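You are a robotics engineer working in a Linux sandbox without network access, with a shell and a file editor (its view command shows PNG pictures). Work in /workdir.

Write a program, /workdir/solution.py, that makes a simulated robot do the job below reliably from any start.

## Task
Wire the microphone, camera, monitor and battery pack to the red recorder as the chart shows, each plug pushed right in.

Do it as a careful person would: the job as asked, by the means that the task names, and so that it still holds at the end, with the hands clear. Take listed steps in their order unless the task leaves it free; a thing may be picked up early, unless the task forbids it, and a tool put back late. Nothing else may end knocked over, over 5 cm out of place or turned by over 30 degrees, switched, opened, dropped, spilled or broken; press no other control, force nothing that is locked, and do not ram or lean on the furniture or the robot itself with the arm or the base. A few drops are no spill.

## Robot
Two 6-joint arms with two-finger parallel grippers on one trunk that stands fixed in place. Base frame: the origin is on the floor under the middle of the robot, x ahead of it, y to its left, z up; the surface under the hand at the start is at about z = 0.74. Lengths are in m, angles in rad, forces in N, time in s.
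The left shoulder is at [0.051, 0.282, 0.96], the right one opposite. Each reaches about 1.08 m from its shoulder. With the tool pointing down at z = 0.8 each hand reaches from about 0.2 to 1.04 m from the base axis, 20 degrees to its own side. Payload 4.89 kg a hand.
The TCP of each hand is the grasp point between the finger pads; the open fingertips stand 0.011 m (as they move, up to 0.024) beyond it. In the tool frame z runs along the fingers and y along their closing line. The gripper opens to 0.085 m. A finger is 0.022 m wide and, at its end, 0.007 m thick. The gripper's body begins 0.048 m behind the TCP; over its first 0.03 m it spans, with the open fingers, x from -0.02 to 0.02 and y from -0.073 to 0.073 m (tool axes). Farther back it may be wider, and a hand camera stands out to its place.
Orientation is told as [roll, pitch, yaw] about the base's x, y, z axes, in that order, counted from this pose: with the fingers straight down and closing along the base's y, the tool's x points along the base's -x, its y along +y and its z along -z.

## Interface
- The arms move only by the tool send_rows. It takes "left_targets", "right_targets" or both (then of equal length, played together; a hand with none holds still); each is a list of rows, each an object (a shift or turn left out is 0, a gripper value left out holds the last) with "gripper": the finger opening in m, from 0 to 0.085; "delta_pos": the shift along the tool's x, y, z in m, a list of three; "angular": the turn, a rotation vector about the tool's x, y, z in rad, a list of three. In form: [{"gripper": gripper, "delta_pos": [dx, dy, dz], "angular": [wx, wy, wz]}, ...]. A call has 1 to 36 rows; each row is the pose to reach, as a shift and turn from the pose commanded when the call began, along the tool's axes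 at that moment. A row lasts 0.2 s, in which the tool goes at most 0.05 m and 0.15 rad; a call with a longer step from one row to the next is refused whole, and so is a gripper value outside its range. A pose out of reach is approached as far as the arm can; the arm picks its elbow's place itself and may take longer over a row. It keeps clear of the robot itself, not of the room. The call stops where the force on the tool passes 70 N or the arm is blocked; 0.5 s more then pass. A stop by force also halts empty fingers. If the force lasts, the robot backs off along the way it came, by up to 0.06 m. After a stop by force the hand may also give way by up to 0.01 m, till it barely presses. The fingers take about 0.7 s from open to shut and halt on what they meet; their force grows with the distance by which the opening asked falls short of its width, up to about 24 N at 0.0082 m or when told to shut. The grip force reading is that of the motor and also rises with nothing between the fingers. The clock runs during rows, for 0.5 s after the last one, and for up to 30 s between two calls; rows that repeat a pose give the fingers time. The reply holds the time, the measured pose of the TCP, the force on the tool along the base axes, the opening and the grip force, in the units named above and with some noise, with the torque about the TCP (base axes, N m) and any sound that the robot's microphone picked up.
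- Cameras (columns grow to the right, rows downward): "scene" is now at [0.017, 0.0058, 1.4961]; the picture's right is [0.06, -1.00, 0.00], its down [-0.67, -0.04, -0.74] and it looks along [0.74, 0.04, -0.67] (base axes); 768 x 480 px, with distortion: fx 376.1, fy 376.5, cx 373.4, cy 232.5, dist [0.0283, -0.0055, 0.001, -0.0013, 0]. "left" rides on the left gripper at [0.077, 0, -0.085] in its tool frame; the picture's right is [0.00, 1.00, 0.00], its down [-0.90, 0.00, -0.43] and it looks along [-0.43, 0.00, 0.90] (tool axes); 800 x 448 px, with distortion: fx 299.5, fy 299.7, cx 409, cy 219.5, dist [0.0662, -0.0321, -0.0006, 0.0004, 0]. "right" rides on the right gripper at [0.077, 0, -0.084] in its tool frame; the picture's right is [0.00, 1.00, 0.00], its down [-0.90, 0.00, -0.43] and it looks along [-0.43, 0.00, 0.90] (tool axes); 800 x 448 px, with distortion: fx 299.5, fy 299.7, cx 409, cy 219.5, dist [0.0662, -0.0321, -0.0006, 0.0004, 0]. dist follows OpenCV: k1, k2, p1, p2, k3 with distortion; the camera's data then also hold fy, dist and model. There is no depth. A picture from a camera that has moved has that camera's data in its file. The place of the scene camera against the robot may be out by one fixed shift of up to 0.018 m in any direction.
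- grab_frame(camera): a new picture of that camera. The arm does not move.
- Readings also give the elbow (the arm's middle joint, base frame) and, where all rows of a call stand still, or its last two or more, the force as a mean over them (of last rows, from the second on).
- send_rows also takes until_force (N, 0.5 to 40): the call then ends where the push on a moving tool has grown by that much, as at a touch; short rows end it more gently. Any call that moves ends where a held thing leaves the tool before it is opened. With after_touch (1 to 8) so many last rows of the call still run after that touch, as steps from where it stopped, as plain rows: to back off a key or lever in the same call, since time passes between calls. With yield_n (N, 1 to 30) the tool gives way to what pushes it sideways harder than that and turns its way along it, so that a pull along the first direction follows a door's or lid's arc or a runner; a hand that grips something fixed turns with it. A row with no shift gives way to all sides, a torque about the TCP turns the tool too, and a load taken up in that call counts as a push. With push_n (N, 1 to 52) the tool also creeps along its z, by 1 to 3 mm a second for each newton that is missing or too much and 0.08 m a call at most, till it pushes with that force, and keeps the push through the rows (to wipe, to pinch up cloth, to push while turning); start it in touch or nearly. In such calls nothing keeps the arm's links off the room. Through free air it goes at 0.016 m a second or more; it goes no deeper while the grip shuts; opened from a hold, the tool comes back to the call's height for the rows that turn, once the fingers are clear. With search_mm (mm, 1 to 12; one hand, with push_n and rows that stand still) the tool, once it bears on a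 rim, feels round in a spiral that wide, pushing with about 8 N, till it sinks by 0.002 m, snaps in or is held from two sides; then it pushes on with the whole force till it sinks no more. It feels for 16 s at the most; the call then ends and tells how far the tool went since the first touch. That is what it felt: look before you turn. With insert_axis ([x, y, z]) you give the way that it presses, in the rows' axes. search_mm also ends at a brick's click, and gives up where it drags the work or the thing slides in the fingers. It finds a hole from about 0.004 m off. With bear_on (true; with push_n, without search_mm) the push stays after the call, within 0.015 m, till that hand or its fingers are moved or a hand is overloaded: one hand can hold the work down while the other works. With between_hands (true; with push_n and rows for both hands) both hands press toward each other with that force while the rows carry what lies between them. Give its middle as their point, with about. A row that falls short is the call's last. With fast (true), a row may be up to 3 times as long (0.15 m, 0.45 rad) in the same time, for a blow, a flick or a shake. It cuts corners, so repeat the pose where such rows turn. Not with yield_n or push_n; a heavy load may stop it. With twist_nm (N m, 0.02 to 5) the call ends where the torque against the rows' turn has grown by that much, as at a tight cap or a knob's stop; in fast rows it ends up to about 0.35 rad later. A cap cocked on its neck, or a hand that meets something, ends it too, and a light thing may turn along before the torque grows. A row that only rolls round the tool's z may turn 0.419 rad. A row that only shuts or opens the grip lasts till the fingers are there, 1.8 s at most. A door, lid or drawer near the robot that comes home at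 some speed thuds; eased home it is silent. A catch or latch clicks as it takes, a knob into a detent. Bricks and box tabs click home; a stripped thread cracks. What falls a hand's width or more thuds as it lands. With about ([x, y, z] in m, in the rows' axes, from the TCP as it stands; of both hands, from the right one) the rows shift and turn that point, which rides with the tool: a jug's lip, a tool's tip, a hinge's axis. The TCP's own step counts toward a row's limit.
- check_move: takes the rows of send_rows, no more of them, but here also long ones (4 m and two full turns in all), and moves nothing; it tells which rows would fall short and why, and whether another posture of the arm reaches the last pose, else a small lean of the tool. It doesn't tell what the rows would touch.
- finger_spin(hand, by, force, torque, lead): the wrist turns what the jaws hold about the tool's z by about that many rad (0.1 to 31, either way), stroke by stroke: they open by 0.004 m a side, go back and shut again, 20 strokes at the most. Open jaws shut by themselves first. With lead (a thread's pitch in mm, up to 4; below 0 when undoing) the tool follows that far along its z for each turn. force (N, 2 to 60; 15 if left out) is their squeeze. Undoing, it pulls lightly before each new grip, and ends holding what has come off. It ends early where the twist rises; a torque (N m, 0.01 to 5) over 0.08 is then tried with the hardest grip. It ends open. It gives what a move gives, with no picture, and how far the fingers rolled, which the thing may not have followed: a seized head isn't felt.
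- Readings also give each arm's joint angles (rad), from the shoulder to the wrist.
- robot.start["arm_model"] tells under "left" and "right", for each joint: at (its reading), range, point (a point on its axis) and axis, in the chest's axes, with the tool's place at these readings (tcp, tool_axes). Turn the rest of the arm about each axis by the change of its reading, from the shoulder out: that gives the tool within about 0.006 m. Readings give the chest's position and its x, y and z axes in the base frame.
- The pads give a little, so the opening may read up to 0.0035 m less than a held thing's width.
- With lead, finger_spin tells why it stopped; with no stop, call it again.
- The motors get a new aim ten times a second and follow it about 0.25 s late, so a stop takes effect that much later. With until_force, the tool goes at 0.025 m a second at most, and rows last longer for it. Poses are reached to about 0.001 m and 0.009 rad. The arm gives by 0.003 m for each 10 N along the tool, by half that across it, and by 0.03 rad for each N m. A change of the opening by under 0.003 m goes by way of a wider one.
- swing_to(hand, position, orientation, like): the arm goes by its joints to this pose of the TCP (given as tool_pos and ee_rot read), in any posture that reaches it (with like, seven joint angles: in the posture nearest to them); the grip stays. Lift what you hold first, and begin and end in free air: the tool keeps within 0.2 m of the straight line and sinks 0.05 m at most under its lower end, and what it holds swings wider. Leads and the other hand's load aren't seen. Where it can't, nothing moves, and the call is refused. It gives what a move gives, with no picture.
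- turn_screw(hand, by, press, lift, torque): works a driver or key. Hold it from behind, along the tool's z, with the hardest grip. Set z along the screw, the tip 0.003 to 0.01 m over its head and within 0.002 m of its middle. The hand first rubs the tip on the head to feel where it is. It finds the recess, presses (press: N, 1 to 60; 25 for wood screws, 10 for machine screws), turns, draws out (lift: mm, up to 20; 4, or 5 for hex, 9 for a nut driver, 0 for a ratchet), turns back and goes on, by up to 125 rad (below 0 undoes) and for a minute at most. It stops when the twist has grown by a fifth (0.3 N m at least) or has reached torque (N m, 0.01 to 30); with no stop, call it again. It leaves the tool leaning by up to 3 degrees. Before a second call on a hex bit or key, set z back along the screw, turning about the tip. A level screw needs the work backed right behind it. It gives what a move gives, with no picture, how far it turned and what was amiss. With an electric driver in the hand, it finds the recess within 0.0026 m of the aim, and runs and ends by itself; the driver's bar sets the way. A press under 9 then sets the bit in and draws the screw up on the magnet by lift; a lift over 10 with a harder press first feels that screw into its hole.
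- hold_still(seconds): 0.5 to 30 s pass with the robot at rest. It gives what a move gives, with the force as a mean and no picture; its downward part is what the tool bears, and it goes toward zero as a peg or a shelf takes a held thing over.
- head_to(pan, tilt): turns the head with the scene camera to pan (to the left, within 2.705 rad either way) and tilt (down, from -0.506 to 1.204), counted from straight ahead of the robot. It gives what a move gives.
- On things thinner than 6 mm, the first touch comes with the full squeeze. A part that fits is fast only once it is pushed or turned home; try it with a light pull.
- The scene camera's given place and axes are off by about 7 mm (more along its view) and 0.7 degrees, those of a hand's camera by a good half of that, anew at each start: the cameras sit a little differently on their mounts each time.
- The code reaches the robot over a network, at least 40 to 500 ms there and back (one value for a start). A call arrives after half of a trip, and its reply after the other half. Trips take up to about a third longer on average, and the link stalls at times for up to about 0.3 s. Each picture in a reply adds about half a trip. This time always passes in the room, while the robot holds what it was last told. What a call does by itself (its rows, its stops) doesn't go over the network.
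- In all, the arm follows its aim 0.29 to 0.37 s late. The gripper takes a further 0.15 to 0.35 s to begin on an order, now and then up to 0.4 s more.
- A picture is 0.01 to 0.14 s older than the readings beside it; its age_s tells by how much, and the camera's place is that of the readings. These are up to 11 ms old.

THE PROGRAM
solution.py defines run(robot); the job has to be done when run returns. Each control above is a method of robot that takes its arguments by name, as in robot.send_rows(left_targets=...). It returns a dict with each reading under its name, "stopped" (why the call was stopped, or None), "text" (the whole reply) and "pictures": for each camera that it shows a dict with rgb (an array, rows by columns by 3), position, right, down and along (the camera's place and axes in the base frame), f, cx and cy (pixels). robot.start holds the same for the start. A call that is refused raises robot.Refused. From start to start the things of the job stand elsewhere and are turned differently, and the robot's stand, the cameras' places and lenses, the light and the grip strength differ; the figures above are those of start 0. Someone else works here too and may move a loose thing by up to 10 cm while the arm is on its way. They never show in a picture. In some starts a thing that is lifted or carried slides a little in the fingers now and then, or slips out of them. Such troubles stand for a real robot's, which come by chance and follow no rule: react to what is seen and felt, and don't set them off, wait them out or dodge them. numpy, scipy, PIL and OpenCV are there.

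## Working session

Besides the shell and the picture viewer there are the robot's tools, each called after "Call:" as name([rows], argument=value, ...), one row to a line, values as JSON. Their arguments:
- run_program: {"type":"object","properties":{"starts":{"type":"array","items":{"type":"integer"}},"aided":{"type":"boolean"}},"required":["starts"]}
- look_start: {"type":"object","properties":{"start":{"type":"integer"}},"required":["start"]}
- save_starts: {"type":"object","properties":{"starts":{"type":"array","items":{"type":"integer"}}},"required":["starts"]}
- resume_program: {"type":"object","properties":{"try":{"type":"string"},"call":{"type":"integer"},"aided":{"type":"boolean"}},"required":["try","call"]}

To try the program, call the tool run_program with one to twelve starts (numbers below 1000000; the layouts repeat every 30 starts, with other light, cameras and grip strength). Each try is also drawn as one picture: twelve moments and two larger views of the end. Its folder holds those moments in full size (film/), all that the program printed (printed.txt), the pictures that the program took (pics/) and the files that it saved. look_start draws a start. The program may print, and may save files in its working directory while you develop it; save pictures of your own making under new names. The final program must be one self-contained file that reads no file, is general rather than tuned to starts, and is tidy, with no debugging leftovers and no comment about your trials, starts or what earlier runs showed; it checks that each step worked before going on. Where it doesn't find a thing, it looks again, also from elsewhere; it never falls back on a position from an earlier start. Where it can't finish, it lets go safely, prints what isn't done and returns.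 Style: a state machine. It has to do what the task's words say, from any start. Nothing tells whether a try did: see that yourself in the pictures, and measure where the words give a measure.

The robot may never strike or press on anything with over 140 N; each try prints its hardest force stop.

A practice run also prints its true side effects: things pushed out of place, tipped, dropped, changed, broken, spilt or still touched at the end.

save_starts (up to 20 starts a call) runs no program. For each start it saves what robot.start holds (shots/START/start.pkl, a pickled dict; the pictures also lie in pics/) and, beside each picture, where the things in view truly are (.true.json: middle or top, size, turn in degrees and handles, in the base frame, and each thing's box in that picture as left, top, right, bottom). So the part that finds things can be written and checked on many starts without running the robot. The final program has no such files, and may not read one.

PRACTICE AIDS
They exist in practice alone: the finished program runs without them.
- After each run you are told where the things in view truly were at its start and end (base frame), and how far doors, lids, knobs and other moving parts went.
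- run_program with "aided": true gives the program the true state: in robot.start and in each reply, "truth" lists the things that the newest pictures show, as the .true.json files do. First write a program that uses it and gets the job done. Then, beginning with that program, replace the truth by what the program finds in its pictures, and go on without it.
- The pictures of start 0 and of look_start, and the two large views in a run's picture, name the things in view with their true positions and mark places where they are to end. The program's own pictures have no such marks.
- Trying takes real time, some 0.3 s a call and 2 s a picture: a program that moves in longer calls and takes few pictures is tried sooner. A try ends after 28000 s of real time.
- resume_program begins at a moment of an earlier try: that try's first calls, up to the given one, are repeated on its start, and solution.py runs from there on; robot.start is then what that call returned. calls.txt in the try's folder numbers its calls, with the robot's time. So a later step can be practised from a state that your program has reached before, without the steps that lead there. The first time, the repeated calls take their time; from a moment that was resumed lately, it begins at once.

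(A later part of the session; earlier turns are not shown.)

```bash
cd /workdir; ls; ls src dev runs | head -120; cat src/a_head.py
```

```text
data
dev
pics
runs
shots
solution.py
src
start0
view
dev:
base.py
cal.py
cal6.pkl
chart0.py
chart1.py
ex.py
fake.py
kin0.py
lib.py
mkall.py
mkcal.py
mktruth.py
mkx.sh
mont.py
ortho.py
ortho2.py
show.sh
show2.py
sv.py
t1.py
t2.py
t3.py
t4.py
t5.py
t6.py
t7.py
tab.py
tab.txt
vis.py
x1.py
x2.py
x3.py
xbase.py

runs:
002_start1
004_start0
005_start11
006_start0
006_start11
006_start20
006_start22
006_start3
006_start8
007_start3
008_start20
009_start2
010_start2
011_start30
011_start31
011_start32
011_start33
011_start34
011_start35
011_start36
011_start37
011_start38
011_start39
011_start40
011_start41
012_start42
012_start43
012_start44
012_start45
012_start46
012_start47
012_start48
012_start49
012_start50
013_start51
013_start52
013_start53
013_start54
013_start55
013_start56
013_start57
013_start58
013_start59
014_start12
014_start16
014_start17
014_start19
014_start23
014_start27
015_start0
015_start29
015_start4
015_start6
015_start8
016_start17
016_start19
016_start29
016_start6
016_start8
016_start9

src:
a_head.py
b_arm.py
c_route.py
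f_robot.py
"""Wire the microphone, camera, monitor and battery pack to the red recorder.

The program surveys the table with both hand cameras, then runs a state machine
that takes one plug at a time: look, plan, grasp, carry, insert, let go, check.
"""
import itertools
from dataclasses import dataclass, field, replace

import cv2
import numpy as np
from scipy.ndimage import map_coordinates
from scipy.optimize import least_squares, minimize
from scipy.spatial import cKDTree
from scipy.spatial.transform import Rotation

HANDS = ("left", "right")
SIDE = {"left": 1.0, "right": -1.0}
OTHER = {"left": "right", "right": "left"}
AHEAD, LEFT, UP = np.eye(3)
TABLE = 0.74


# ------------------------------------------------------------------ the things

@dataclass(frozen=True)
class LeadKind:
    length: float   # of the cable between the plugs
    width: float    # of the plug's body
    tip: float      # length of the metal tip

    @property
    def flat(self):
        return self.width > THICK


THICK, BODY, RELIEF = 0.013, 0.030, 0.010
LEADS = {
    "blue": LeadKind(0.40, 0.021, 0.009),
    "yellow": LeadKind(0.47, 0.021, 0.009),
    "white": LeadKind(0.41, 0.013, 0.010),
    "red": LeadKind(0.47, 0.013, 0.014),
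}


@dataclass(frozen=True)
class Socket:
    device: str
    label: str
    colour: str
    u: float
    v: float

    def __str__(self):
        return f"{self.colour} plug in {self.device} {self.label}"


# The chart's wiring.  The flat plugs go first: the hand must lean along the
# recorder's row of sockets for them, while round ones go in from any side.
WIRING = {
    "blue": (Socket("recorder", "CAMERA", "blue", -0.023, -0.028),
             Socket("camera", "OUT", "blue", 0.013, 0.009)),
    "yellow": (Socket("recorder", "SCREEN", "yellow", 0.069, -0.028),
               Socket("monitor", "IN", "yellow", 0.0, -0.037)),
    "white": (Socket("recorder", "POWER", "white", 0.023, -0.028),
              Socket("battery", "OUT", "white", 0.0, -0.026)),
    "red": (Socket("recorder", "MIC", "red", -0.069, -0.028),
            Socket("microphone", "OUT", "red", 0.0, -0.036)),
}
SOCKETS = [socket for pair in WIRING.values() for socket in pair]

# Each device in its own axes (u along its labels, v away from its front): the
# height of the face with the sockets, and boxes (u0, u1, v0, v1, top) round it.
FACE = {"recorder": 0.0455, "camera": 0.0795, "battery": 0.0615,
        "microphone": 0.0275, "monitor": 0.0275}
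SOLIDS = {
    "recorder": [(-0.100, 0.100, -0.052, 0.052, 0.046), (-0.085, 0.085, 0.017, 0.039, 0.055)],
    "camera": [(-0.058, 0.058, -0.055, 0.055, 0.008), (-0.045, 0.043, -0.011, 0.050, 0.082),
               (-0.028, 0.028, -0.056, -0.011, 0.072)],
    "battery": [(-0.040, 0.040, -0.052, 0.052, 0.062)],
    "microphone": [(-0.042, 0.042, -0.055, 0.055, 0.028), (-0.020, 0.020, 0.012, 0.052, 0.161)],
    "monitor": [(-0.062, 0.062, -0.055, 0.055, 0.028), (-0.062, 0.062, 0.022, 0.058, 0.111)],
}
CHART_WIDTH, CHART_SLOPE, CHART_DEPTH = 0.42, 0.305, 0.195
CHART_LEAN = np.radians(30)


# -------------------------------------------------------------------- geometry

def unit(v):
    v = np.asarray(v, float)
    return v / np.linalg.norm(v, axis=-1, keepdims=True)


def turn(axis, angle):
    """Rotation matrices about an axis, for one angle or an array of them."""
    return Rotation.from_rotvec(np.asarray(axis) * np.asarray(angle)[..., None]).as_matrix()


def frame(z, x):
    """Axes with the given z and an x as near as can be to the given one."""
    z = unit(z)
    x = unit(x - z * np.sum(x * z, -1, keepdims=True))
    return np.stack([x, np.cross(z, x), z], -1)


def angle_between(a, b):
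    """Angle of the rotation that takes axes a to axes b."""
    return np.arccos(np.clip((np.sum(a * b, (-1, -2)) - 1) / 2, -1, 1))


@dataclass(frozen=True)
class Pose:
    """A place p and axes R; both may be stacks."""
    p: np.ndarray
    R: np.ndarray

    def __getitem__(self, index):
        return Pose(self.p[index], self.R[index])

    def __matmul__(self, other):
        return Pose(self.p + (self.R @ other.p[..., None])[..., 0], self.R @ other.R)

    def inverse(self):
        back = np.swapaxes(self.R, -1, -2)
        return Pose(-(back @ self.p[..., None])[..., 0], back)

    def shifted(self, step):
        p = self.p + step
        return Pose(p, np.broadcast_to(self.R, p.shape + (3,)))

    def points(self, local):
        return self.p[..., None, :] + np.asarray(local) @ np.swapaxes(self.R, -1, -2)

    def local(self, points):
        return (np.asarray(points) - self.p) @ self.R


def stack(poses):
    return Pose(np.concatenate([np.reshape(pose.p, (-1, 3)) for pose in poses]),
                np.concatenate([np.reshape(pose.R, (-1, 3, 3)) for pose in poses]))


def on_table(x, y, yaw):
    return Pose(np.array([x, y, TABLE]), turn(UP, yaw))


def yaw_of(direction):
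    return np.arctan2(direction[..., 1], direction[..., 0])
```

```bash
cd /workdir; cat src/b_arm.py src/c_route.py src/f_robot.py
```

```text
# ---------------------------------------------------------- the arms as solids

FINGERS_DOWN = np.diag([-1.0, 1.0, -1.0])
ARM_BASE = np.array([0.06, 0.42, 0.96])
UPPER_ARM, FOREARM, WRIST_OFFSET, WRIST_LINK, HAND_LENGTH = 0.425, 0.392, 0.134, 0.1, 0.242
FINGERTIP = 0.0235
ROLL_LIMIT = 2.88


def mirror(hand):
    return np.array([1.0, SIDE[hand], 1.0])


def tilted(hand, p, about_x, about_y, about_z):
    """A tool pose given in degrees for the left hand, mirrored for the right."""
    R = Rotation.from_euler("zxy", [about_z, about_x, about_y], degrees=True).as_matrix()
    m = mirror(hand)
    return Pose(np.asarray(p) * m, R @ FINGERS_DOWN * np.outer(m, m))


class Posture:
    """The arm's links for a stack of tool places and tool directions."""

    def __init__(self, hand, p, z):
        self.m = mirror(hand)
        z = z * self.m
        wrist = p * self.m - HAND_LENGTH * z - ARM_BASE
        radius = np.maximum(np.hypot(wrist[:, 0], wrist[:, 1]), 0.2)
        swing = yaw_of(wrist) + np.arcsin(WRIST_OFFSET / radius)
        self.out = np.column_stack([np.cos(swing), np.sin(swing), 0 * swing])
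        self.across = np.cross(UP, self.out)
        self.z, self.wrist = z, wrist
        self.neutral_x = unit(np.cross(self.across, z))
        self.link = wrist + WRIST_LINK * self.neutral_x
        x, height = np.sum(self.link * self.out, 1), self.link[:, 2]
        self.span = np.hypot(x, height)
        cos_bend = (self.span ** 2 - UPPER_ARM ** 2 - FOREARM ** 2) / (2 * UPPER_ARM * FOREARM)
        bend = np.arccos(np.clip(cos_bend, -1, 1))
        lift = np.arctan2(x, height) - np.arctan2(FOREARM * np.sin(bend),
                                                  UPPER_ARM + FOREARM * np.cos(bend))
        self.elbow = UPPER_ARM * (np.sin(lift)[:, None] * self.out + np.cos(lift)[:, None] * UP)
        # Room, in m, left to the stretched and folded elbow and to the straight wrist.
        self.room = np.minimum.reduce([UPPER_ARM + FOREARM - 0.004 - self.span, self.span - 0.25,
                                       0.2 * (0.92 - np.abs(np.sum(z * self.across, 1)))])

    def roll_of(self, R):
        x = R[..., 0] * self.m
        return np.arctan2(np.sum(x * np.cross(self.z, self.neutral_x), 1),
                          np.sum(x * self.neutral_x, 1))

    def axes_at(self, roll):
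        x = (np.cos(roll)[:, None] * self.neutral_x
             + np.sin(roll)[:, None] * np.cross(self.z, self.neutral_x))
        return frame(self.z * self.m, x * self.m)

    def balls(self):
        """Centres and radii of balls that cover the links up to the wrist."""
        across, link = self.across, self.link
        fore_end = link + 0.127 * across
        balls = [(t * self.elbow - 0.138 * across, 0.065) for t in (0.7, 1.0)]
        balls += [(self.elbow, 0.07)]
        balls += [(self.elbow + t * (fore_end - self.elbow), 0.05) for t in np.linspace(0.2, 1, 7)]
        balls += [(link + t * across, 0.046) for t in (0.15, 0.065, 0.0)]
        balls += [(link + t * self.neutral_x, 0.045) for t in (0.025, -0.05)]
        centres = np.stack([centre for centre, _ in balls], 1)
        return (centres + ARM_BASE) * self.m, np.array([radius for _, radius in balls])


def hand_balls(opening):
    """Balls (x, y, z, radius) that cover the gripper, in tool axes."""
    half = opening / 2
    finger = [(x, half + y, z, r) for x in (-0.006, 0.006)
              for y, z, r in ((0.003, 0.019, 0.005), (0.005, 0.008, 0.007), (0.006, -0.004, 0.007))]
    finger += [(0, 0.6 * half + 0.018, -0.022, 0.016), (0, 0.4 * half + 0.030, -0.046, 0.019),
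               (0, 0.048, -0.070, 0.020)]
    body = [(0, 0, -0.062, 0.026), (0, 0, -0.09, 0.038), (-0.036, 0, -0.102, 0.022)]
    body += [(0, 0, z, 0.043) for z in np.linspace(-0.125, -0.275, 5)]
    camera = [(0.082, 0, -0.100, 0.021), (0.056, 0, -0.114, 0.014)]
    return np.array(finger + [(x, -y, z, r) for x, y, z, r in finger] + body + camera)


FINGER_BALLS = np.r_[0:6, 9:15]


def plug_balls(kind):
    """Balls that cover a plug, in its axes: z toward the tip, y across its width."""
    side = (kind.width - THICK) / 2
    balls = [(0, y, z, 0.0068) for y in {-side, side} for z in (-0.009, 0, 0.009)]
    return np.array(balls + [(0, 0, BODY / 2 + kind.tip - 0.003, 0.003), (0, 0, -0.021, 0.004)])


def placed(pose, balls):
    return np.column_stack([pose.points(balls[:, :3]), balls[:, 3]])


def arm_balls(hand, poses, tool):
    """Centres and radii of the balls on tool and arm, and the room left to the joints."""
    posture = Posture(hand, poses.p, poses.R[..., 2])
    centres, radii = posture.balls()
    room = np.minimum(posture.room, 0.1 * (ROLL_LIMIT - np.abs(posture.roll_of(poses.R))))
    return (np.concatenate([poses.points(tool[:, :3]), centres], 1),
            np.concatenate([tool[:, 3], radii]), room)


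# ------------------------------------------------------- obstacles and routes

ROW_SHIFT, ROW_TURN = 0.045, 0.14


def box(pose, low, high):
    low, high = np.array(low, float), np.array(high, float)
    return Pose(pose.points([(low + high) / 2])[0], pose.R), (high - low) / 2


def box_distance(solid, points):
    pose, half = solid
    beyond = np.abs(pose.local(points)) - half
    return np.linalg.norm(np.maximum(beyond, 0), axis=-1) + np.minimum(beyond.max(-1), 0)


def device_boxes(name, pose):
    return [box(pose, (u0, v0, 0), (u1, v1, top)) for u0, u1, v0, v1, top in SOLIDS[name]]


def chart_panel(chart):
    """Axes on the chart's face, at its foot: x to the right, y up the slope, z outward."""
    return chart @ Pose(np.zeros(3), turn(AHEAD, np.pi / 2 - CHART_LEAN))


def chart_boxes(chart):
    half = CHART_WIDTH / 2
    return [box(chart_panel(chart), (-half, 0, -0.06), (half, CHART_SLOPE, 0)),
            box(chart, (-half, 0.11, 0), (half, CHART_DEPTH, 0.19))]


@dataclass
class Obstacles:
    boxes: list
    balls: np.ndarray = field(default_factory=lambda: np.zeros((0, 4)))
    cables: np.ndarray = field(default_factory=lambda: np.zeros((0, 3)))

    def clearance(self, centres, radii):
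        """Least distance of each set of balls to anything hard."""
        gap = np.full(centres.shape[:-1], np.inf)
        for solid in self.boxes:
            gap = np.minimum(gap, box_distance(solid, centres))
        if len(self.balls):
            distance, nearest = cKDTree(self.balls[:, :3]).query(centres, distance_upper_bound=0.2)
            gap = np.minimum(gap, distance - np.append(self.balls[:, 3], 0)[nearest])
        return (gap - radii).min(-1)

    def cable_clearance(self, centres, radii):
        if not len(self.cables):
            return np.full(len(centres), np.inf)
        return (cKDTree(self.cables).query(centres, distance_upper_bound=0.12)[0] - radii).min(-1)


def to_coordinates(hand, pose):
    """Place, lean from the vertical and wrist roll: straight lines in these suit the arm."""
    one = stack([pose])
    z = pose.R[:, 2]
    lean = z[:2] * np.arccos(np.clip(-z[2], -1, 1)) / max(np.hypot(*z[:2]), 1e-9)
    return np.r_[pose.p, lean, Posture(hand, one.p, one.R[..., 2]).roll_of(one.R)]


def from_coordinates(hand, c):
    lean = np.hypot(c[:, 3], c[:, 4])
    z = np.column_stack([c[:, 3:5] * np.sinc(lean / np.pi)[:, None], -np.cos(lean)])
    return Pose(c[:, :3], Posture(hand, c[:, :3], z).axes_at(c[:, 5]))


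def along_corners(corners, steps):
    t = np.linspace(0, 1, steps, endpoint=False)[:, None]
    legs = corners[..., :-1, None, :] + t * np.diff(corners, axis=-2)[..., None, :]
    return np.concatenate([legs.reshape(*corners.shape[:-2], -1, 6), corners[..., -1:, :]], -2)


def rows_between(poses):
    """The share of a row that each step of a path takes."""
    return np.maximum(np.linalg.norm(np.diff(poses.p, axis=-2), axis=-1) / ROW_SHIFT,
                      angle_between(poses.R[..., 1:, :, :], poses.R[..., :-1, :, :]) / ROW_TURN)


def find_route(hand, start, goal, tool, obstacles, tether=None):
    """A dense path of tool poses that is short and keeps well clear, or None.

    A tether (place, length) keeps the fingertips within a cable's length of a place.
    """
    a, b = to_coordinates(hand, start), to_coordinates(hand, goal)

    def judge(vias, steps):
        ends = np.broadcast_to(a, (len(vias), 1, 6)), np.broadcast_to(b, (len(vias), 1, 6))
        c = along_corners(np.concatenate([ends[0], vias, ends[1]], 1), steps)
        poses = from_coordinates(hand, c.reshape(-1, 6))
        centres, radii, room = arm_balls(hand, poses, tool)
        gap = obstacles.clearance(centres, radii)
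        pain = 30 * np.exp(np.minimum(-gap / 0.009, 8)) + 30 * np.exp(np.minimum(-room / 0.002, 8))
        pain += 8 * np.exp(np.minimum(-obstacles.cable_clearance(centres, radii) / 0.015, 1))
        if tether:
            tips = poses.p + FINGERTIP * poses.R[..., 2]
            pain += 3000 * np.maximum(np.linalg.norm(tips - tether[0], axis=1) - tether[1], 0)
        shape = c.shape[:2]
        poses = Pose(poses.p.reshape(*shape, 3), poses.R.reshape(*shape, 3, 3))
        pain = pain.reshape(shape)
        cost = np.sum(rows_between(poses) * (1 + np.maximum(pain[:, 1:], pain[:, :-1])), 1)
        return cost, gap.reshape(shape), room.reshape(shape), poses

    rng = np.random.default_rng(0)
    straight = a + np.array([[0.25], [0.75]]) * (b - a)
    for rise in (0.04, 0.12, 0.2):
        middle = straight + [-rise / 3, 0, rise, 0, 0, 0]
        spread = np.tile(np.array([0.5, 0.5, 0.7, 2, 2, 1]) * rise + 0.2 * np.abs(b - a), (2, 1))
        best = straight
        for _ in range(5):
            vias = np.concatenate([[best], middle + spread * rng.standard_normal((50, 2, 6))])
            elite = vias[np.argsort(judge(vias, 9)[0])[:8]]
            best, middle, spread = elite[0], elite.mean(0), 0.3 * spread + 0.8 * elite.std(0)
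        _, gap, room, poses = (value[0] for value in judge(best[None], 60))
        if (gap.min() >= min(0.004, gap[0] - 0.001, gap[-1] - 0.001)
                and room.min() >= min(0, room[0] - 0.001)):
            return poses
    return None


def straight_path(*corners):
    """A dense path through poses, straight from each to the next."""
    t = np.linspace(0, 1, 41)
    legs = []
    for a, b in zip(corners, corners[1:]):
        rotation = Rotation.from_matrix(a.R.T @ b.R).as_rotvec()
        legs.append(Pose(a.p + t[:, None] * (b.p - a.p), a.R @ turn(rotation, t)))
    return stack(legs)


# -------------------------------------------------------------------- the robot

class Trouble(Exception):
    """A step did not go as it should."""


class Arms:
    """Moves the hands along paths in the base frame and keeps the newest readings."""

    def __init__(self, robot):
        self.robot = robot
        self.reading = robot.start

    def pose(self, hand):
        R = Rotation.from_euler("xyz", self.reading[f"{hand}_ee_rot"]).as_matrix() @ FINGERS_DOWN
        return Pose(np.array(self.reading[f"{hand}_tool_pos"], float), R)

    def opening(self, hand):
        return self.reading[f"{hand}_gripper_width"]

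    def force(self, hand):
        return np.array(self.reading.get(f"{hand}_mean force", self.reading[f"{hand}_ft_force"]))

    def send(self, rows, **options):
        targets = {f"{hand}_targets": hand_rows for hand, hand_rows in rows.items()}
        try:
            self.reading = self.robot.send_rows(**targets, **options)
        except self.robot.Refused as refusal:
            raise Trouble(f"a move was refused: {refusal}") from refusal
        return self.reading["stopped"]

    def rows_to(self, hand, poses, opening):
        steps = self.pose(hand).inverse() @ poses
        rows = [{"delta_pos": p.tolist(), "angular": w.tolist()}
                for p, w in zip(steps.p, Rotation.from_matrix(steps.R).as_rotvec())]
        return rows if opening is None else [dict(row, gripper=opening) for row in rows]

    def follow(self, paths, opening=None, pace=1.0, settle=0, **options):
        """Play dense paths, one a hand; returns why the move stopped, or None."""
        progress = {hand: np.r_[0, np.cumsum(rows_between(path))] for hand, path in paths.items()}
        count = max(1, int(np.ceil(max(s[-1] for s in progress.values()) / pace / 0.93)))
        shares = np.minimum(np.arange(1, count + settle + 1) / count, 1)
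        for part in np.array_split(shares, int(np.ceil(len(shares) / 36))):
            poses = {hand: path_at(path, progress[hand], part) for hand, path in paths.items()}
            stopped = self.send({hand: self.rows_to(hand, poses[hand], opening) for hand in paths},
                                **options)
            if stopped:
                return stopped
        for hand, path in paths.items():
            if np.linalg.norm(self.pose(hand).p - path.p[-1]) > 0.015:
                return f"the {hand} hand fell short"
        return None

    def line(self, hand, *goals, **options):
        return self.follow({hand: straight_path(self.pose(hand), *goals)}, **options)

    def line_exactly(self, hand, goal, **options):
        """A straight move, followed up until the readings agree with the goal."""
        stopped = self.line(hand, goal, settle=1, **options)
        for _ in range(2):
            if stopped or np.linalg.norm(self.pose(hand).p - goal.p) < 0.0008:
                break
            stopped = self.line(hand, goal, settle=1)
        return stopped

    def grip(self, hand, opening):
        self.send({hand: [{"gripper": opening}]})
        return self.opening(hand)

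    def rest(self, hand, rows=3):
        """Stand still for a moment and give the mean force on the tool."""
        self.send({hand: [{}] * rows})
        return self.force(hand)


def path_at(path, progress, shares):
    index = np.interp(shares * progress[-1], progress + 1e-9 * np.arange(len(progress)),
                      np.arange(len(progress)))
    index[shares >= 1] = len(progress) - 1
    low = np.minimum(index.astype(int), len(progress) - 2)
    t = index - low
    a, b = path[low], path[low + 1]
    rotation = Rotation.from_matrix(np.swapaxes(a.R, 1, 2) @ b.R).as_rotvec()
    return Pose(a.p + t[:, None] * (b.p - a.p), a.R @ turn(rotation, t))
```

```bash
cd /workdir; cat dev/xbase.py dev/x3.py dev/mkx.sh dev/lib.py dev/show2.py dev/show.sh; cat runs/016_start17/printed.txt; ls runs/016_start17
```

```text
import pickle,time
np.set_printoptions(precision=3,suppress=True,linewidth=160)
def layout_of(robot):
    k=np.r_[robot.start['left_tool_pos'],robot.start['right_tool_pos']]
    return min(TRUTH,key=lambda s:np.linalg.norm(k-TRUTH[s]['key']))
def true_plug(t,name):
    x,y,z,yaw=t[name]; a=np.array([-np.sin(np.radians(yaw)),np.cos(np.radians(yaw)),0])*(1 if name[-1]=='L' else -1)
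    kind=LEADS[name[:-1]]
    return Pose(np.array([x,y,max(z,0.7465)])-a*(kind.tip-RELIEF)/2,frame(a,UP))
def true_boxes(t):
    B=[]
    for n in SOLIDS:
        if n in t: B+=device_boxes(n,on_table(t[n][0],t[n][1],np.radians(t[n][2])))
    c=t['chart']; chart=on_table(c[0],c[1],np.radians(c[2])); O=Pose(np.zeros(3),np.eye(3))
    room=[box(O,(c[0]+0.19,-1,0),(2,1,2)),box(O,(0,-2,0),(2,c[1]-0.57,2)),box(O,(c[0]-0.05,c[1]+0.46,0),(2,2,1.01)),box(O,(c[0]-0.36,c[1]+0.46,0),(2,2,0.78))]
    return B,chart_boxes(chart),room,box(O,(c[0]-0.37,-1,0),(2,2,TABLE)),chart
def xgrasps(plug,kind,pitches,yaws,rolls,flips=(0,1)):
    g=np.array(list(itertools.product(pitches,yaws,rolls,flips)),float); a=np.radians(g)
    R=plug.R@turn(AHEAD,a[:,1])@turn(UP,a[:,2])@turn(LEFT,-a[:,0])@turn(UP,g[:,3]*np.pi)
    op=kind.width+0.014
    F=plug.p+np.outer(0.003*np.cos(a[:,0]),plug.R[:,2]); F[:,2]=TABLE+0.001+0.011*np.abs(R[:,2,0])+(op/2+0.007)*np.abs(R[:,2,1])
    return Pose(F-FINGERTIP*R[...,2],R),g,op
class XA(Arms):
    def snap(s,cam,name):
        r=s.robot.grab_frame(camera=cam); pickle.dump((r,s.reading),open(f'{name}.pkl','wb')); return r
    def go(s,h,goal,tool,obs,opening=None,tether=None,**kw):
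        path=find_route(h,s.pose(h),goal,tool,obs,tether)
        if path is None: print('NO ROUTE',h,goal.p); raise Trouble('no route')
        st=s.follow({h:path},opening,**kw)
        if st: print('STOP',h,st)
    def other(s,h):
        c,r,_=arm_balls(OTHER[h],stack([s.pose(OTHER[h])]),hand_balls(s.opening(OTHER[h]))); return np.column_stack([c[0],r])
PLAN={6:[('blueR','recorder',[(0.69,-0.315,0.765),(0.80,-0.28,0.77),(0.86,-0.20,0.80),(0.87,-0.05,0.88),(0.85,0.08,0.97)])],
      29:[('blueR','recorder',[(0.735,-0.17,0.765),(0.83,-0.17,0.77),(0.89,-0.08,0.80),(0.88,0.05,0.88),(0.83,0.15,0.98)])],
      8:[('blueR','battery',[(0.83,-0.385,0.765),(0.91,-0.37,0.78),(0.95,-0.28,0.81),(0.93,-0.15,0.9)])],
      17:[('redL','short',0),('redR','long',0)],19:[('redL','short',0),('redR','long',0)],9:[('redR','short',0),('redL','long',0)]}
def reachable(h,tip,R):
    base=ARM_BASE*mirror(h); d=unit((np.asarray(tip)-base)*[1,1,0])
    Rs=turn(np.cross(d,UP),np.radians(np.arange(0,60,3.)))@R; P=Pose(tip-FINGERTIP*Rs[...,2],Rs)
    return P[np.argmax(Posture(h,P.p,Rs[...,2]).room>0.012)]
def run(robot):
    A=XA(robot); s=layout_of(robot); t=TRUTH[s]
    dev,ch,room,table,chart=true_boxes(t)
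    for ph,(name,what,way) in enumerate(PLAN[s]):
        h='right' if name[-1]=='R' else 'left'; o=OTHER[h]; kind=LEADS[name[:-1]]; sg=SIDE[h]
        obs=lambda k:Obstacles(dev+ch+room+[table],A.other(k))
        if ph==0: A.follow({k:straight_path(A.pose(k),tilted(k,[0.58,0.36,1.03],0,0,0)) for k in HANDS},0.0)
        plug=true_plug(t,name)
        if ph:
            c=[x for x in A.snap('scene','mid')['truth'] if x['name']=='red plug' and sg*(x['centre'][1]-chart.p[1])>0]; print('other plug',[(x['centre'],x['yaw']) for x in c])
            if c: plug=true_plug({name:(*c[0]['centre'],(c[0]['yaw']+90)%180-90)},name)
        G,g,op=xgrasps(plug,kind,range(50,131,10),range(-20,21,10),(-20,-15,-10,-5,0,5,10,15,20))
        c,r,rm=arm_balls(h,G,hand_balls(op)); gap=Obstacles(dev+ch+room).clearance(c,r)
        cost=np.abs(g[:,0]-90)/20+np.abs(g[:,1])/5+np.abs(g[:,2])/3+100*(rm<0.006)+100*(gap<0.002)+3*np.exp(-gap/0.01)
        k=np.argmin(cost); G=G[k]; print(s,'grasp',g[k],gap[k].round(3),rm[k].round(3))
        pre=G.shifted(-0.03*G.R[:,2]); A.go(h,pre,hand_balls(op),obs(h),op)
        A.line_exactly(h,G.shifted(-0.006*G.R[:,2])); A.line(h,G,until_force=4)
        if g[k,2]: A.grip(h,kind.width+0.004); A.line(h,G.shifted(-0.004*UP),until_force=3)
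        print('w',A.grip(h,0))
        if isinstance(way,list): pt=np.array([*t[what][:2],TABLE+FACE[what]]); z=-UP; axis=-UP
        else:
            pt=chart_panel(chart).points([[sg*0.05,0.05,0]])[0]; z=unit([np.sin(0.45),0,-np.cos(0.45)]); axis=z; x0,y0=chart.p[:2]
            if what=='short': way=[plug.p+[-0.02,0,0.012],(x0-0.05,y0+sg*0.235,0.765),(x0-0.085,y0+sg*0.19,0.775)]
            else: way=[plug.p+[-0.02,0,0.012],(x0-0.06,y0+sg*0.24,0.77),(x0-0.20,y0+sg*0.15,0.85),(x0-0.42,y0-sg*0.05,0.92),(x0-0.47,y0-sg*0.12,0.94)]
        hold=reachable(o,pt,frame(z,-SIDE[o]*LEFT if z[0] else AHEAD*-1))
        A.go(o,hold.shifted(-0.025*axis),hand_balls(0),obs(o),0.0)
        A.line(o,hold.shifted(0.012*axis),until_force=5)
        A.send({o:[{}]*4},push_n=22,insert_axis=(hold.R.T@axis).tolist()); print('press',A.pose(o).p-hold.p,A.force(o),A.rest(o))
        Rv=frame(-UP,G.R[:,0]); f0=None; n=0
        for j,w in enumerate(way):
            p0=A.pose(h); goal=reachable(h,np.array(w),Rv if j>1 else G.R); m=int(np.ceil(np.linalg.norm(goal.p-p0.p)/0.06)); path=straight_path(p0,goal)
            for i in range(1,m+1):
                st=A.line(h,path[int(40*i/m)],until_force=25)
                print(j,A.pose(h).p,'F',A.force(h).round(),'hold',A.force(o).round(),round(A.opening(h),4),'STOP' if st else '')
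                n+=bool(st)
                if n>=3 or A.opening(h)<0.005: break
            if n>=3 or A.opening(h)<0.005: break
        r=A.snap('scene',f's{ph}'); A.snap(o,f'o{ph}')
        if what=='short':
            A.line(h,reachable(h,np.array([x0-0.025,y0+sg*0.27,0.765]),G.R)); A.line(h,A.pose(h).shifted(-0.03*UP),until_force=3); A.grip(h,0.027)
            A.line(h,A.pose(h).shifted(-0.05*A.pose(h).R[:,2])); A.line(o,A.pose(o).shifted(-0.05*axis))
            for k in (o,h): A.go(k,tilted(k,[0.58,0.36,1.03],0,0,0),hand_balls(0.03),obs(k),0.0)
#!/bin/bash
cd /workdir; (cat src/[a-y]_*.py; python3 -c "import pickle;print('TRUTH =',pickle.load(open('data/truth.pkl','rb')))"; cat dev/xbase.py dev/$1.py) > solution.py; python3 -c "import solution"
import glob
for _f in sorted(glob.glob('/workdir/src/[a-y]_*.py')): exec(compile(open(_f).read(),_f,'exec'))
import pickle,time
np.set_printoptions(precision=3,suppress=True,linewidth=160)
import sys,glob; sys.path.insert(0,'/workdir/dev')
from vis import *; from mont import mont
ims=[]
for n in sys.argv[2:]:
    d,f=n.split('/'); d=sorted(glob.glob(f'/workdir/runs/*{d}'))[-1]
    p=load(f'{d}/{f}.pkl')[0]; im=p['rgb'][...,::-1]
    im=(255*(im/255.)**0.75).astype(np.uint8)
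    if im.shape[0]==480: im=cv2.resize(im[100:324,190:590],None,fx=2,fy=2,interpolation=cv2.INTER_CUBIC)
    im=np.ascontiguousarray(im); cv2.putText(im,n,(5,20),0,0.6,(0,255,0),1); ims.append(im)
mont(ims,int(sys.argv[1]),'/workdir/view/a.png')
#!/bin/bash
# usage: show.sh cols name1 name2 ... (pkl names from the last run)
d=${RUN:-$(ls -d /workdir/runs/* | tail -1)}; c=$1; shift
python3 - "$d" "$c" "$@" <<'P'
import sys; sys.path.insert(0,'/workdir/dev')
from vis import *; from mont import mont
ims=[]
for n in sys.argv[3:]:
    p=load(f'{sys.argv[1]}/{n}.pkl')[0]; im=p['rgb'][...,::-1]
    im=(255*(im/255.)**0.7).astype(np.uint8)
    if im.shape[0]==480: im=cv2.resize(im[110:334,190:590],None,fx=2,fy=2,interpolation=cv2.INTER_CUBIC)
    im=np.ascontiguousarray(im); cv2.putText(im,n,(5,20),0,0.6,(0,255,0),1); ims.append(im)
mont(ims,int(sys.argv[2]),'/workdir/view/a.png')
P
17 grasp [ 90.   0. -15.   1.] 0.038 0.009
w 0.0136
press [ 0.005 -0.001 -0.004] [-14.45  -2.96  11.64] [-22.35  -4.93  17.42]
0 [0.987 0.198 0.779] F [ 5. -5. -3.] hold [-23.  -5.  17.] 0.0136 
1 [0.941 0.172 0.789] F [10. -5. -4.] hold [-27.   2.  17.] 0.0132 
2 [0.909 0.126 0.8  ] F [ 8. -1. -3.] hold [-25.   4.  18.] 0.0132 
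other plug [([1.131, -0.292, 0.746], 37.0)]
17 grasp [110. -20.  20.   0.] 0.002 -0.094
NO ROUTE right [ 1.118 -0.312  0.799]
Traceback (most recent call last):
  File "solution.py", line 527, in run
    pre=G.shifted(-0.03*G.R[:,2]); A.go(h,pre,hand_balls(op),obs(h),op)
                                   ~~~~^^^^^^^^^^^^^^^^^^^^^^^^^^^^^^^^
  File "solution.py", line 499, in go
    if path is None: print('NO ROUTE',h,goal.p); raise Trouble('no route')
                                                 ^^^^^^^^^^^^^^^^^^^^^^^^^
<run_path>.Trouble: no route
calls.txt
film
film.png
mid.pkl
o0.pkl
pics
printed.txt
s0.pkl
solution.py
```

```bash
cd /workdir; cat dev/cal.py dev/mkcal.py dev/chart1.py dev/vis.py dev/sv.py
```

```text
import sys,time; sys.path.insert(0,'dev')
from vis import *
from scipy.optimize import least_squares
exec(open('dev/base.py').read())
np.set_printoptions(precision=2,suppress=True,linewidth=160)
def feats(pic):
    g=cv2.cvtColor(pic['rgb'],cv2.COLOR_RGB2GRAY)
    g=cv2.createCLAHE(2.0,(8,4)).apply(g)
    k,d=cv2.SIFT_create(1500,contrastThreshold=0.02,enable_precise_upscale=True).detectAndCompute(g,None)
    uv=np.array([p.pt for p in k])
    K=np.array([[pic['f'],0,pic['cx']],[0,pic['fy'],pic['cy']],[0,0,1]])
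    n=cv2.undistortPoints(uv.reshape(-1,1,2),K,np.asarray(pic['dist'],float)).reshape(-1,2)
    d=np.sqrt(d/d.sum(1,keepdims=True))
    return np.column_stack([n,np.ones(len(n))]),d
def calib(views,mode,intr=False,verbose=True):
    F=[feats(v[1]) for v in views]
    bf=cv2.BFMatcher()
    I=[];J=[];A=[];B=[]
    for i in range(len(views)):
        for j in range(i):
            for m,n in bf.knnMatch(F[i][1],F[j][1],k=2):
                if m.distance<0.75*n.distance: I.append(i);J.append(j);A.append(F[i][0][m.queryIdx]);B.append(F[j][0][m.trainIdx])
    I,J,A,B=map(np.array,(I,J,A,B))
    def cams(x):
        P=[];C=[]
        for h,pic,p,R in views:
            k=0 if h=='left' else 6
            Cg=np.column_stack([pic['right'],pic['down'],pic['along']])
            if mode=='pic': P.append(pic['position']+R@x[k:k+3]+(x[12:15] if k else 0))
            else: P.append(p+R@(CAM+x[k:k+3])+(x[12:15] if k else 0))
            C.append(Cg@Rot.from_rotvec(x[k+3:k+6]).as_matrix())
        return np.array(P),np.array(C)
    def res(x,sel):
        P,C=cams(x)
        a0,b0=A[sel].copy(),B[sel].copy()
        if intr:
            for q in (a0,b0): q[:,:2]=q[:,:2]*(1+x[15])+x[16:18]
        a=np.einsum('nij,nj->ni',C[I[sel]],a0); b=np.einsum('nij,nj->ni',C[J[sel]],b0); t=P[J[sel]]-P[I[sel]]
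        e=np.sum(np.cross(a,b)*t,1)
        ga=np.einsum('nji,nj->ni',C[I[sel]],np.cross(b,t))[:,:2]; gb=np.einsum('nji,nj->ni',C[J[sel]],np.cross(t,a))[:,:2]
        return 300*e/np.sqrt((ga**2).sum(1)+(gb**2).sum(1))
    x=np.zeros(18)
    P,C=cams(x); a=np.einsum('nij,nj->ni',C[I],A); b=np.einsum('nij,nj->ni',C[J],B); t=P[J]-P[I]
    n=np.cross(a,b); da=np.sum(np.cross(t,b)*n,1)/(n*n).sum(1); X=P[I]+a*da[:,None]
    ok=(da>0.15)&(X[:,2]<0.97)&(X[:,2]>-0.2)
    for th in (12,3,1.2):
        sel=ok&(np.abs(res(x,slice(None)))<th)
        pr=np.array([.005]*3+[.01]*3+[.005]*3+[.01]*3+[.002]*3+[.02]*3)
        r=least_squares(lambda x:np.concatenate([res(x,sel),0.3*x/pr]),x,loss='soft_l1',f_scale=0.3,x_scale=pr); x=r.x
    e=res(x,sel); cov=np.linalg.inv(r.jac.T@r.jac)*0.3**2
    if verbose: print(mode,len(I),sel.sum(),'med',np.median(np.abs(e)).round(3),x[:(18 if intr else 15)]*1e3); 
    if verbose>1: print('    sd',np.sqrt(np.diag(cov))*1e3)
    return x,cams(x)
def getviews(s,d='006'):
    V=[]
    for h in ('left','right'):
        for i in range(6):
            pic,l,r=load(f'runs/{d}_start{s}/{h[0].upper()}{i}.pkl'); V.append((h,pic,np.array(l[h+'_tool_pos']),rpy2R(l[h+'_ee_rot'])))
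    return V
if __name__=='__main__':
  for s in (0,3,8,11,20,22):
    V=getviews(s); t=time.time(); print(s)
    calib(V,'pic',verbose=2); calib(V,'tool'); calib(V,'pic',True)
from cal import *
def calibrated(s,d='006'):
    V=getviews(s,d)
    for v in V: v[1]['cx']-=0.5; v[1]['cy']-=0.5
    x,(P,C)=calib(V,'pic')
    out=[]
    for v,p,c in zip(V,P,C):
        q=dict(v[1]); q['position']=p-x[12:15]/2; q['right'],q['down'],q['along']=c.T; q['hand']=v[0]; q['tool']=(v[2],v[3]); out.append(q)
    T={}
    for h in 'LR':
        for i in range(6):
            for t in load(f'runs/{d}_start{s}/{h}{i}.pkl')[2]['truth']: T[(t['name'],tuple(t['centre']))]=t
    return out,list(T.values())
if __name__=='__main__':
    pickle.dump({s:calibrated(s) for s in (0,3,8,11,20,22)},open('dev/cal6.pkl','wb'))
src=open('dev/chart0.py').read(); exec(src[:src.index('ims=[]')])
out={}
for s in range(30):
    V,T=pickle.load(open(f'data/cal{s}.pkl','rb')); X=cloud(V)
    X=X[(X[:,2]>0.78)&(X[:,0]>0.92)&(np.abs(X[:,1]+0.03)<0.26)]
    A=np.column_stack([np.ones(len(X)),X[:,1]]); b=X[:,0]-(X[:,2]-0.74)*np.tan(np.pi/6)
    r=least_squares(lambda c:A@c-b,[np.median(b),0],loss='cauchy',f_scale=0.002); c=r.x
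    eu=-unit([c[1],1,0]); ev=-(np.array([0,0,1])*np.cos(np.pi/6)+0.5*np.cross([0,0,1],eu))
    prof=0
    for v in V:
        im=rect(v,[c[0],0,0.74],eu,ev,-0.3,0.3,-0.112,-0.096,0.001).astype(float)
        prof=prof+(((im[...,1]-im[...,0])/(im[...,1]+20))>0.45).sum(0)
    t=np.zeros(160); t[3:27]=1; t[132:156]=1; t[27:132]=0.45; t-=0.3
    k=np.argmax(np.correlate(prof,t)); u=-0.3+0.001*(k+3+12+79)
    o=np.array([c[0],0,0.74])+u*eu; out[s]=(o[0],o[1],np.arctan2(eu[1],eu[0]))
    print(s,o[:2].round(3)*1000,round(np.degrees(out[s][2]),1),[(t['centre'][0],t['centre'][1]) for t in T if t['name']=='red plug'])
pickle.dump(out,open('data/charts.pkl','wb'))
import cv2,pickle,json,numpy as np
def proj(pic,P):
    P=np.asarray(P,float); d=P-pic['position']
    z=d@pic['along']; x=d@pic['right']/z; y=d@pic['down']/z
    k1,k2,p1,p2,k3=pic['dist']; r2=x*x+y*y; g=1+r2*(k1+r2*(k2+r2*k3))
    u=x*g+2*p1*x*y+p2*(r2+2*x*x); v=y*g+p1*(r2+2*y*y)+2*p2*x*y
    return np.stack([pic['f']*u+pic['cx'],pic['fy']*v+pic['cy']],-1)
def ray(pic,uv):
    K=np.array([[pic['f'],0,pic['cx']],[0,pic['fy'],pic['cy']],[0,0,1]])
    n=cv2.undistortPoints(np.asarray(uv,float).reshape(-1,1,2),K,np.asarray(pic['dist'],float)).reshape(-1,2)
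    return n[:,:1]*pic['right']+n[:,1:]*pic['down']+pic['along']
def onz(pic,uv,z):
    r=ray(pic,uv); return pic['position']+r*((z-pic['position'][2])/r[:,2:])
def rect(pic,o,eu,ev,u0,u1,v0,v1,res,grid=None,gain=1):
    u=np.arange(u0,u1,res); v=np.arange(v0,v1,res)
    P=np.asarray(o)+u[None,:,None]*np.asarray(eu)+v[:,None,None]*np.asarray(ev)
    m=proj(pic,P).astype(np.float32)
    im=cv2.remap(pic['rgb'][...,::-1],m[...,0],m[...,1],cv2.INTER_CUBIC)
    if gain!=1: im=(255*(im/255.)**(1/gain)).astype(np.uint8)
    if grid:
        for a in np.arange(np.ceil(u0/grid)*grid,u1,grid):
            x=int(round((a-u0)/res)); im[::4,min(x,im.shape[1]-1)]=(0,255,0); cv2.putText(im,'%d'%round(a*1000),(x+2,12),0,0.4,(0,255,255),1)
        for a in np.arange(np.ceil(v0/grid)*grid,v1,grid):
            x=int(round((a-v0)/res)); im[min(x,im.shape[0]-1),::4]=(0,255,0); cv2.putText(im,'%d'%round(a*1000),(2,x-2),0,0.4,(0,255,255),1)
    return im
def load(f):
    r,l=pickle.load(open(f,'rb')); return list(r['pictures'].values())[0],l,r
def loadpng(f):
    p=json.load(open(f[:-4]+'.json')); p={k:(np.array(v) if isinstance(v,list) else v) for k,v in p.items()}
    p['rgb']=cv2.imread(f)[...,::-1].copy(); return p
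VIEWS=[([0.68,0.28,1.02],E(0,0,0)),([0.78,0.20,1.0],E(0,0,75)),([0.80,0.14,1.0],E(-25,0,0)),([0.87,0.24,1.0],E(0,-25,-35)),([0.82,0.32,1.0],E(0,0,-80)),([0.66,0.32,1.0],E(0,22,-20))]
def run(robot):
    b=Bot(robot); t0=time.time()
    for i,(p,R) in enumerate(VIEWS):
        p=np.array(p); b.cmd={h:b.pose(h) for h in ('left','right')}
        move2(b,{'left':(p,R),'right':(MIR@p,MIR@R@MIR)},g=0.0,still=1)
        b.snap('left',f'L{i}'); b.snap('right',f'R{i}')
    print('T %.0f %.0f'%(t0%10000,time.time()%10000))
```

```bash
cd /workdir; python3 dev/show2.py 2 016_start17/s0 016_start17/o0 016_start19/s0 016_start19/o0 016_start9/s0 016_start9/s1; cat runs/016_start19/printed.txt | head; cat runs/016_start9/printed.txt; ls view | head -50
```

```text
19 grasp [90.  0. -5.  1.] 0.012 0.01
w 0.0132
press [ 0.004 -0.001 -0.003] [-6.57 -1.02  8.01] [-12.23  -2.01  13.67]
0 [0.944 0.19  0.78 ] F [ 9. -5. -4.] hold [-15.  -1.  14.] 0.0126 
1 [0.893 0.173 0.792] F [ 1.  0. -0.] hold [-27.   1.   5.] 0.0132 
2 [0.863 0.125 0.797] F [ 0.  1. -0.] hold [-26.   0.   6.] 0.0129 
other plug [([1.05, -0.285, 0.765], -22.0)]
19 grasp [130.   0.   5.   0.] -0.003 0.008
w 0.0
press [ 0.002 -0.001 -0.005] [-14.82   5.28  10.65] [-19.73   6.85  14.78]
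9 grasp [90.  0.  5.  1.] 0.022 0.018
w 0.013
press [ 0.007 -0.001 -0.012] [-3.28  0.13  4.8 ] [-6.76 -0.14  9.2 ]
0 [ 0.952 -0.262  0.781] F [ 3.  6. -3.] hold [-7.  0.  9.] 0.013 
1 [ 0.917 -0.254  0.786] F [ 3. -1. -1.] hold [-13.   1.  10.] 0.013 
1 [ 0.886 -0.241  0.787] F [11. -1. -6.] hold [-32.   7.  16.] 0.013 
2 [ 0.849 -0.194  0.8  ] F [ 0. -0.  0.] hold [-4.  0.  6.] 0.013 
other plug [([0.968, 0.223, 0.747], -4.0)]
9 grasp [100.   0.  -5.   0.] 0.003 0.021
w 0.0132
press [ 0.008  0.001 -0.016] [-12.56  -2.44  10.54] [-19.35  -4.2   16.47]
0 [0.951 0.225 0.777] F [ 20.  -3. -13.] hold [-42.  -9.  26.] 0.0132 
1 [0.937 0.228 0.779] F [ 5. -0. -4.] hold [-9. -1.  2.] 0.0132 STOP
1 [0.912 0.231 0.787] F [ 6. -0. -1.] hold [-3. -1.  3.] 0.0132 STOP
2 [0.879 0.218 0.804] F [ 3. -3.  1.] hold [-6. -2.  3.] 0.0132 STOP
a.png
m0.png
m1.png
m2.png
```

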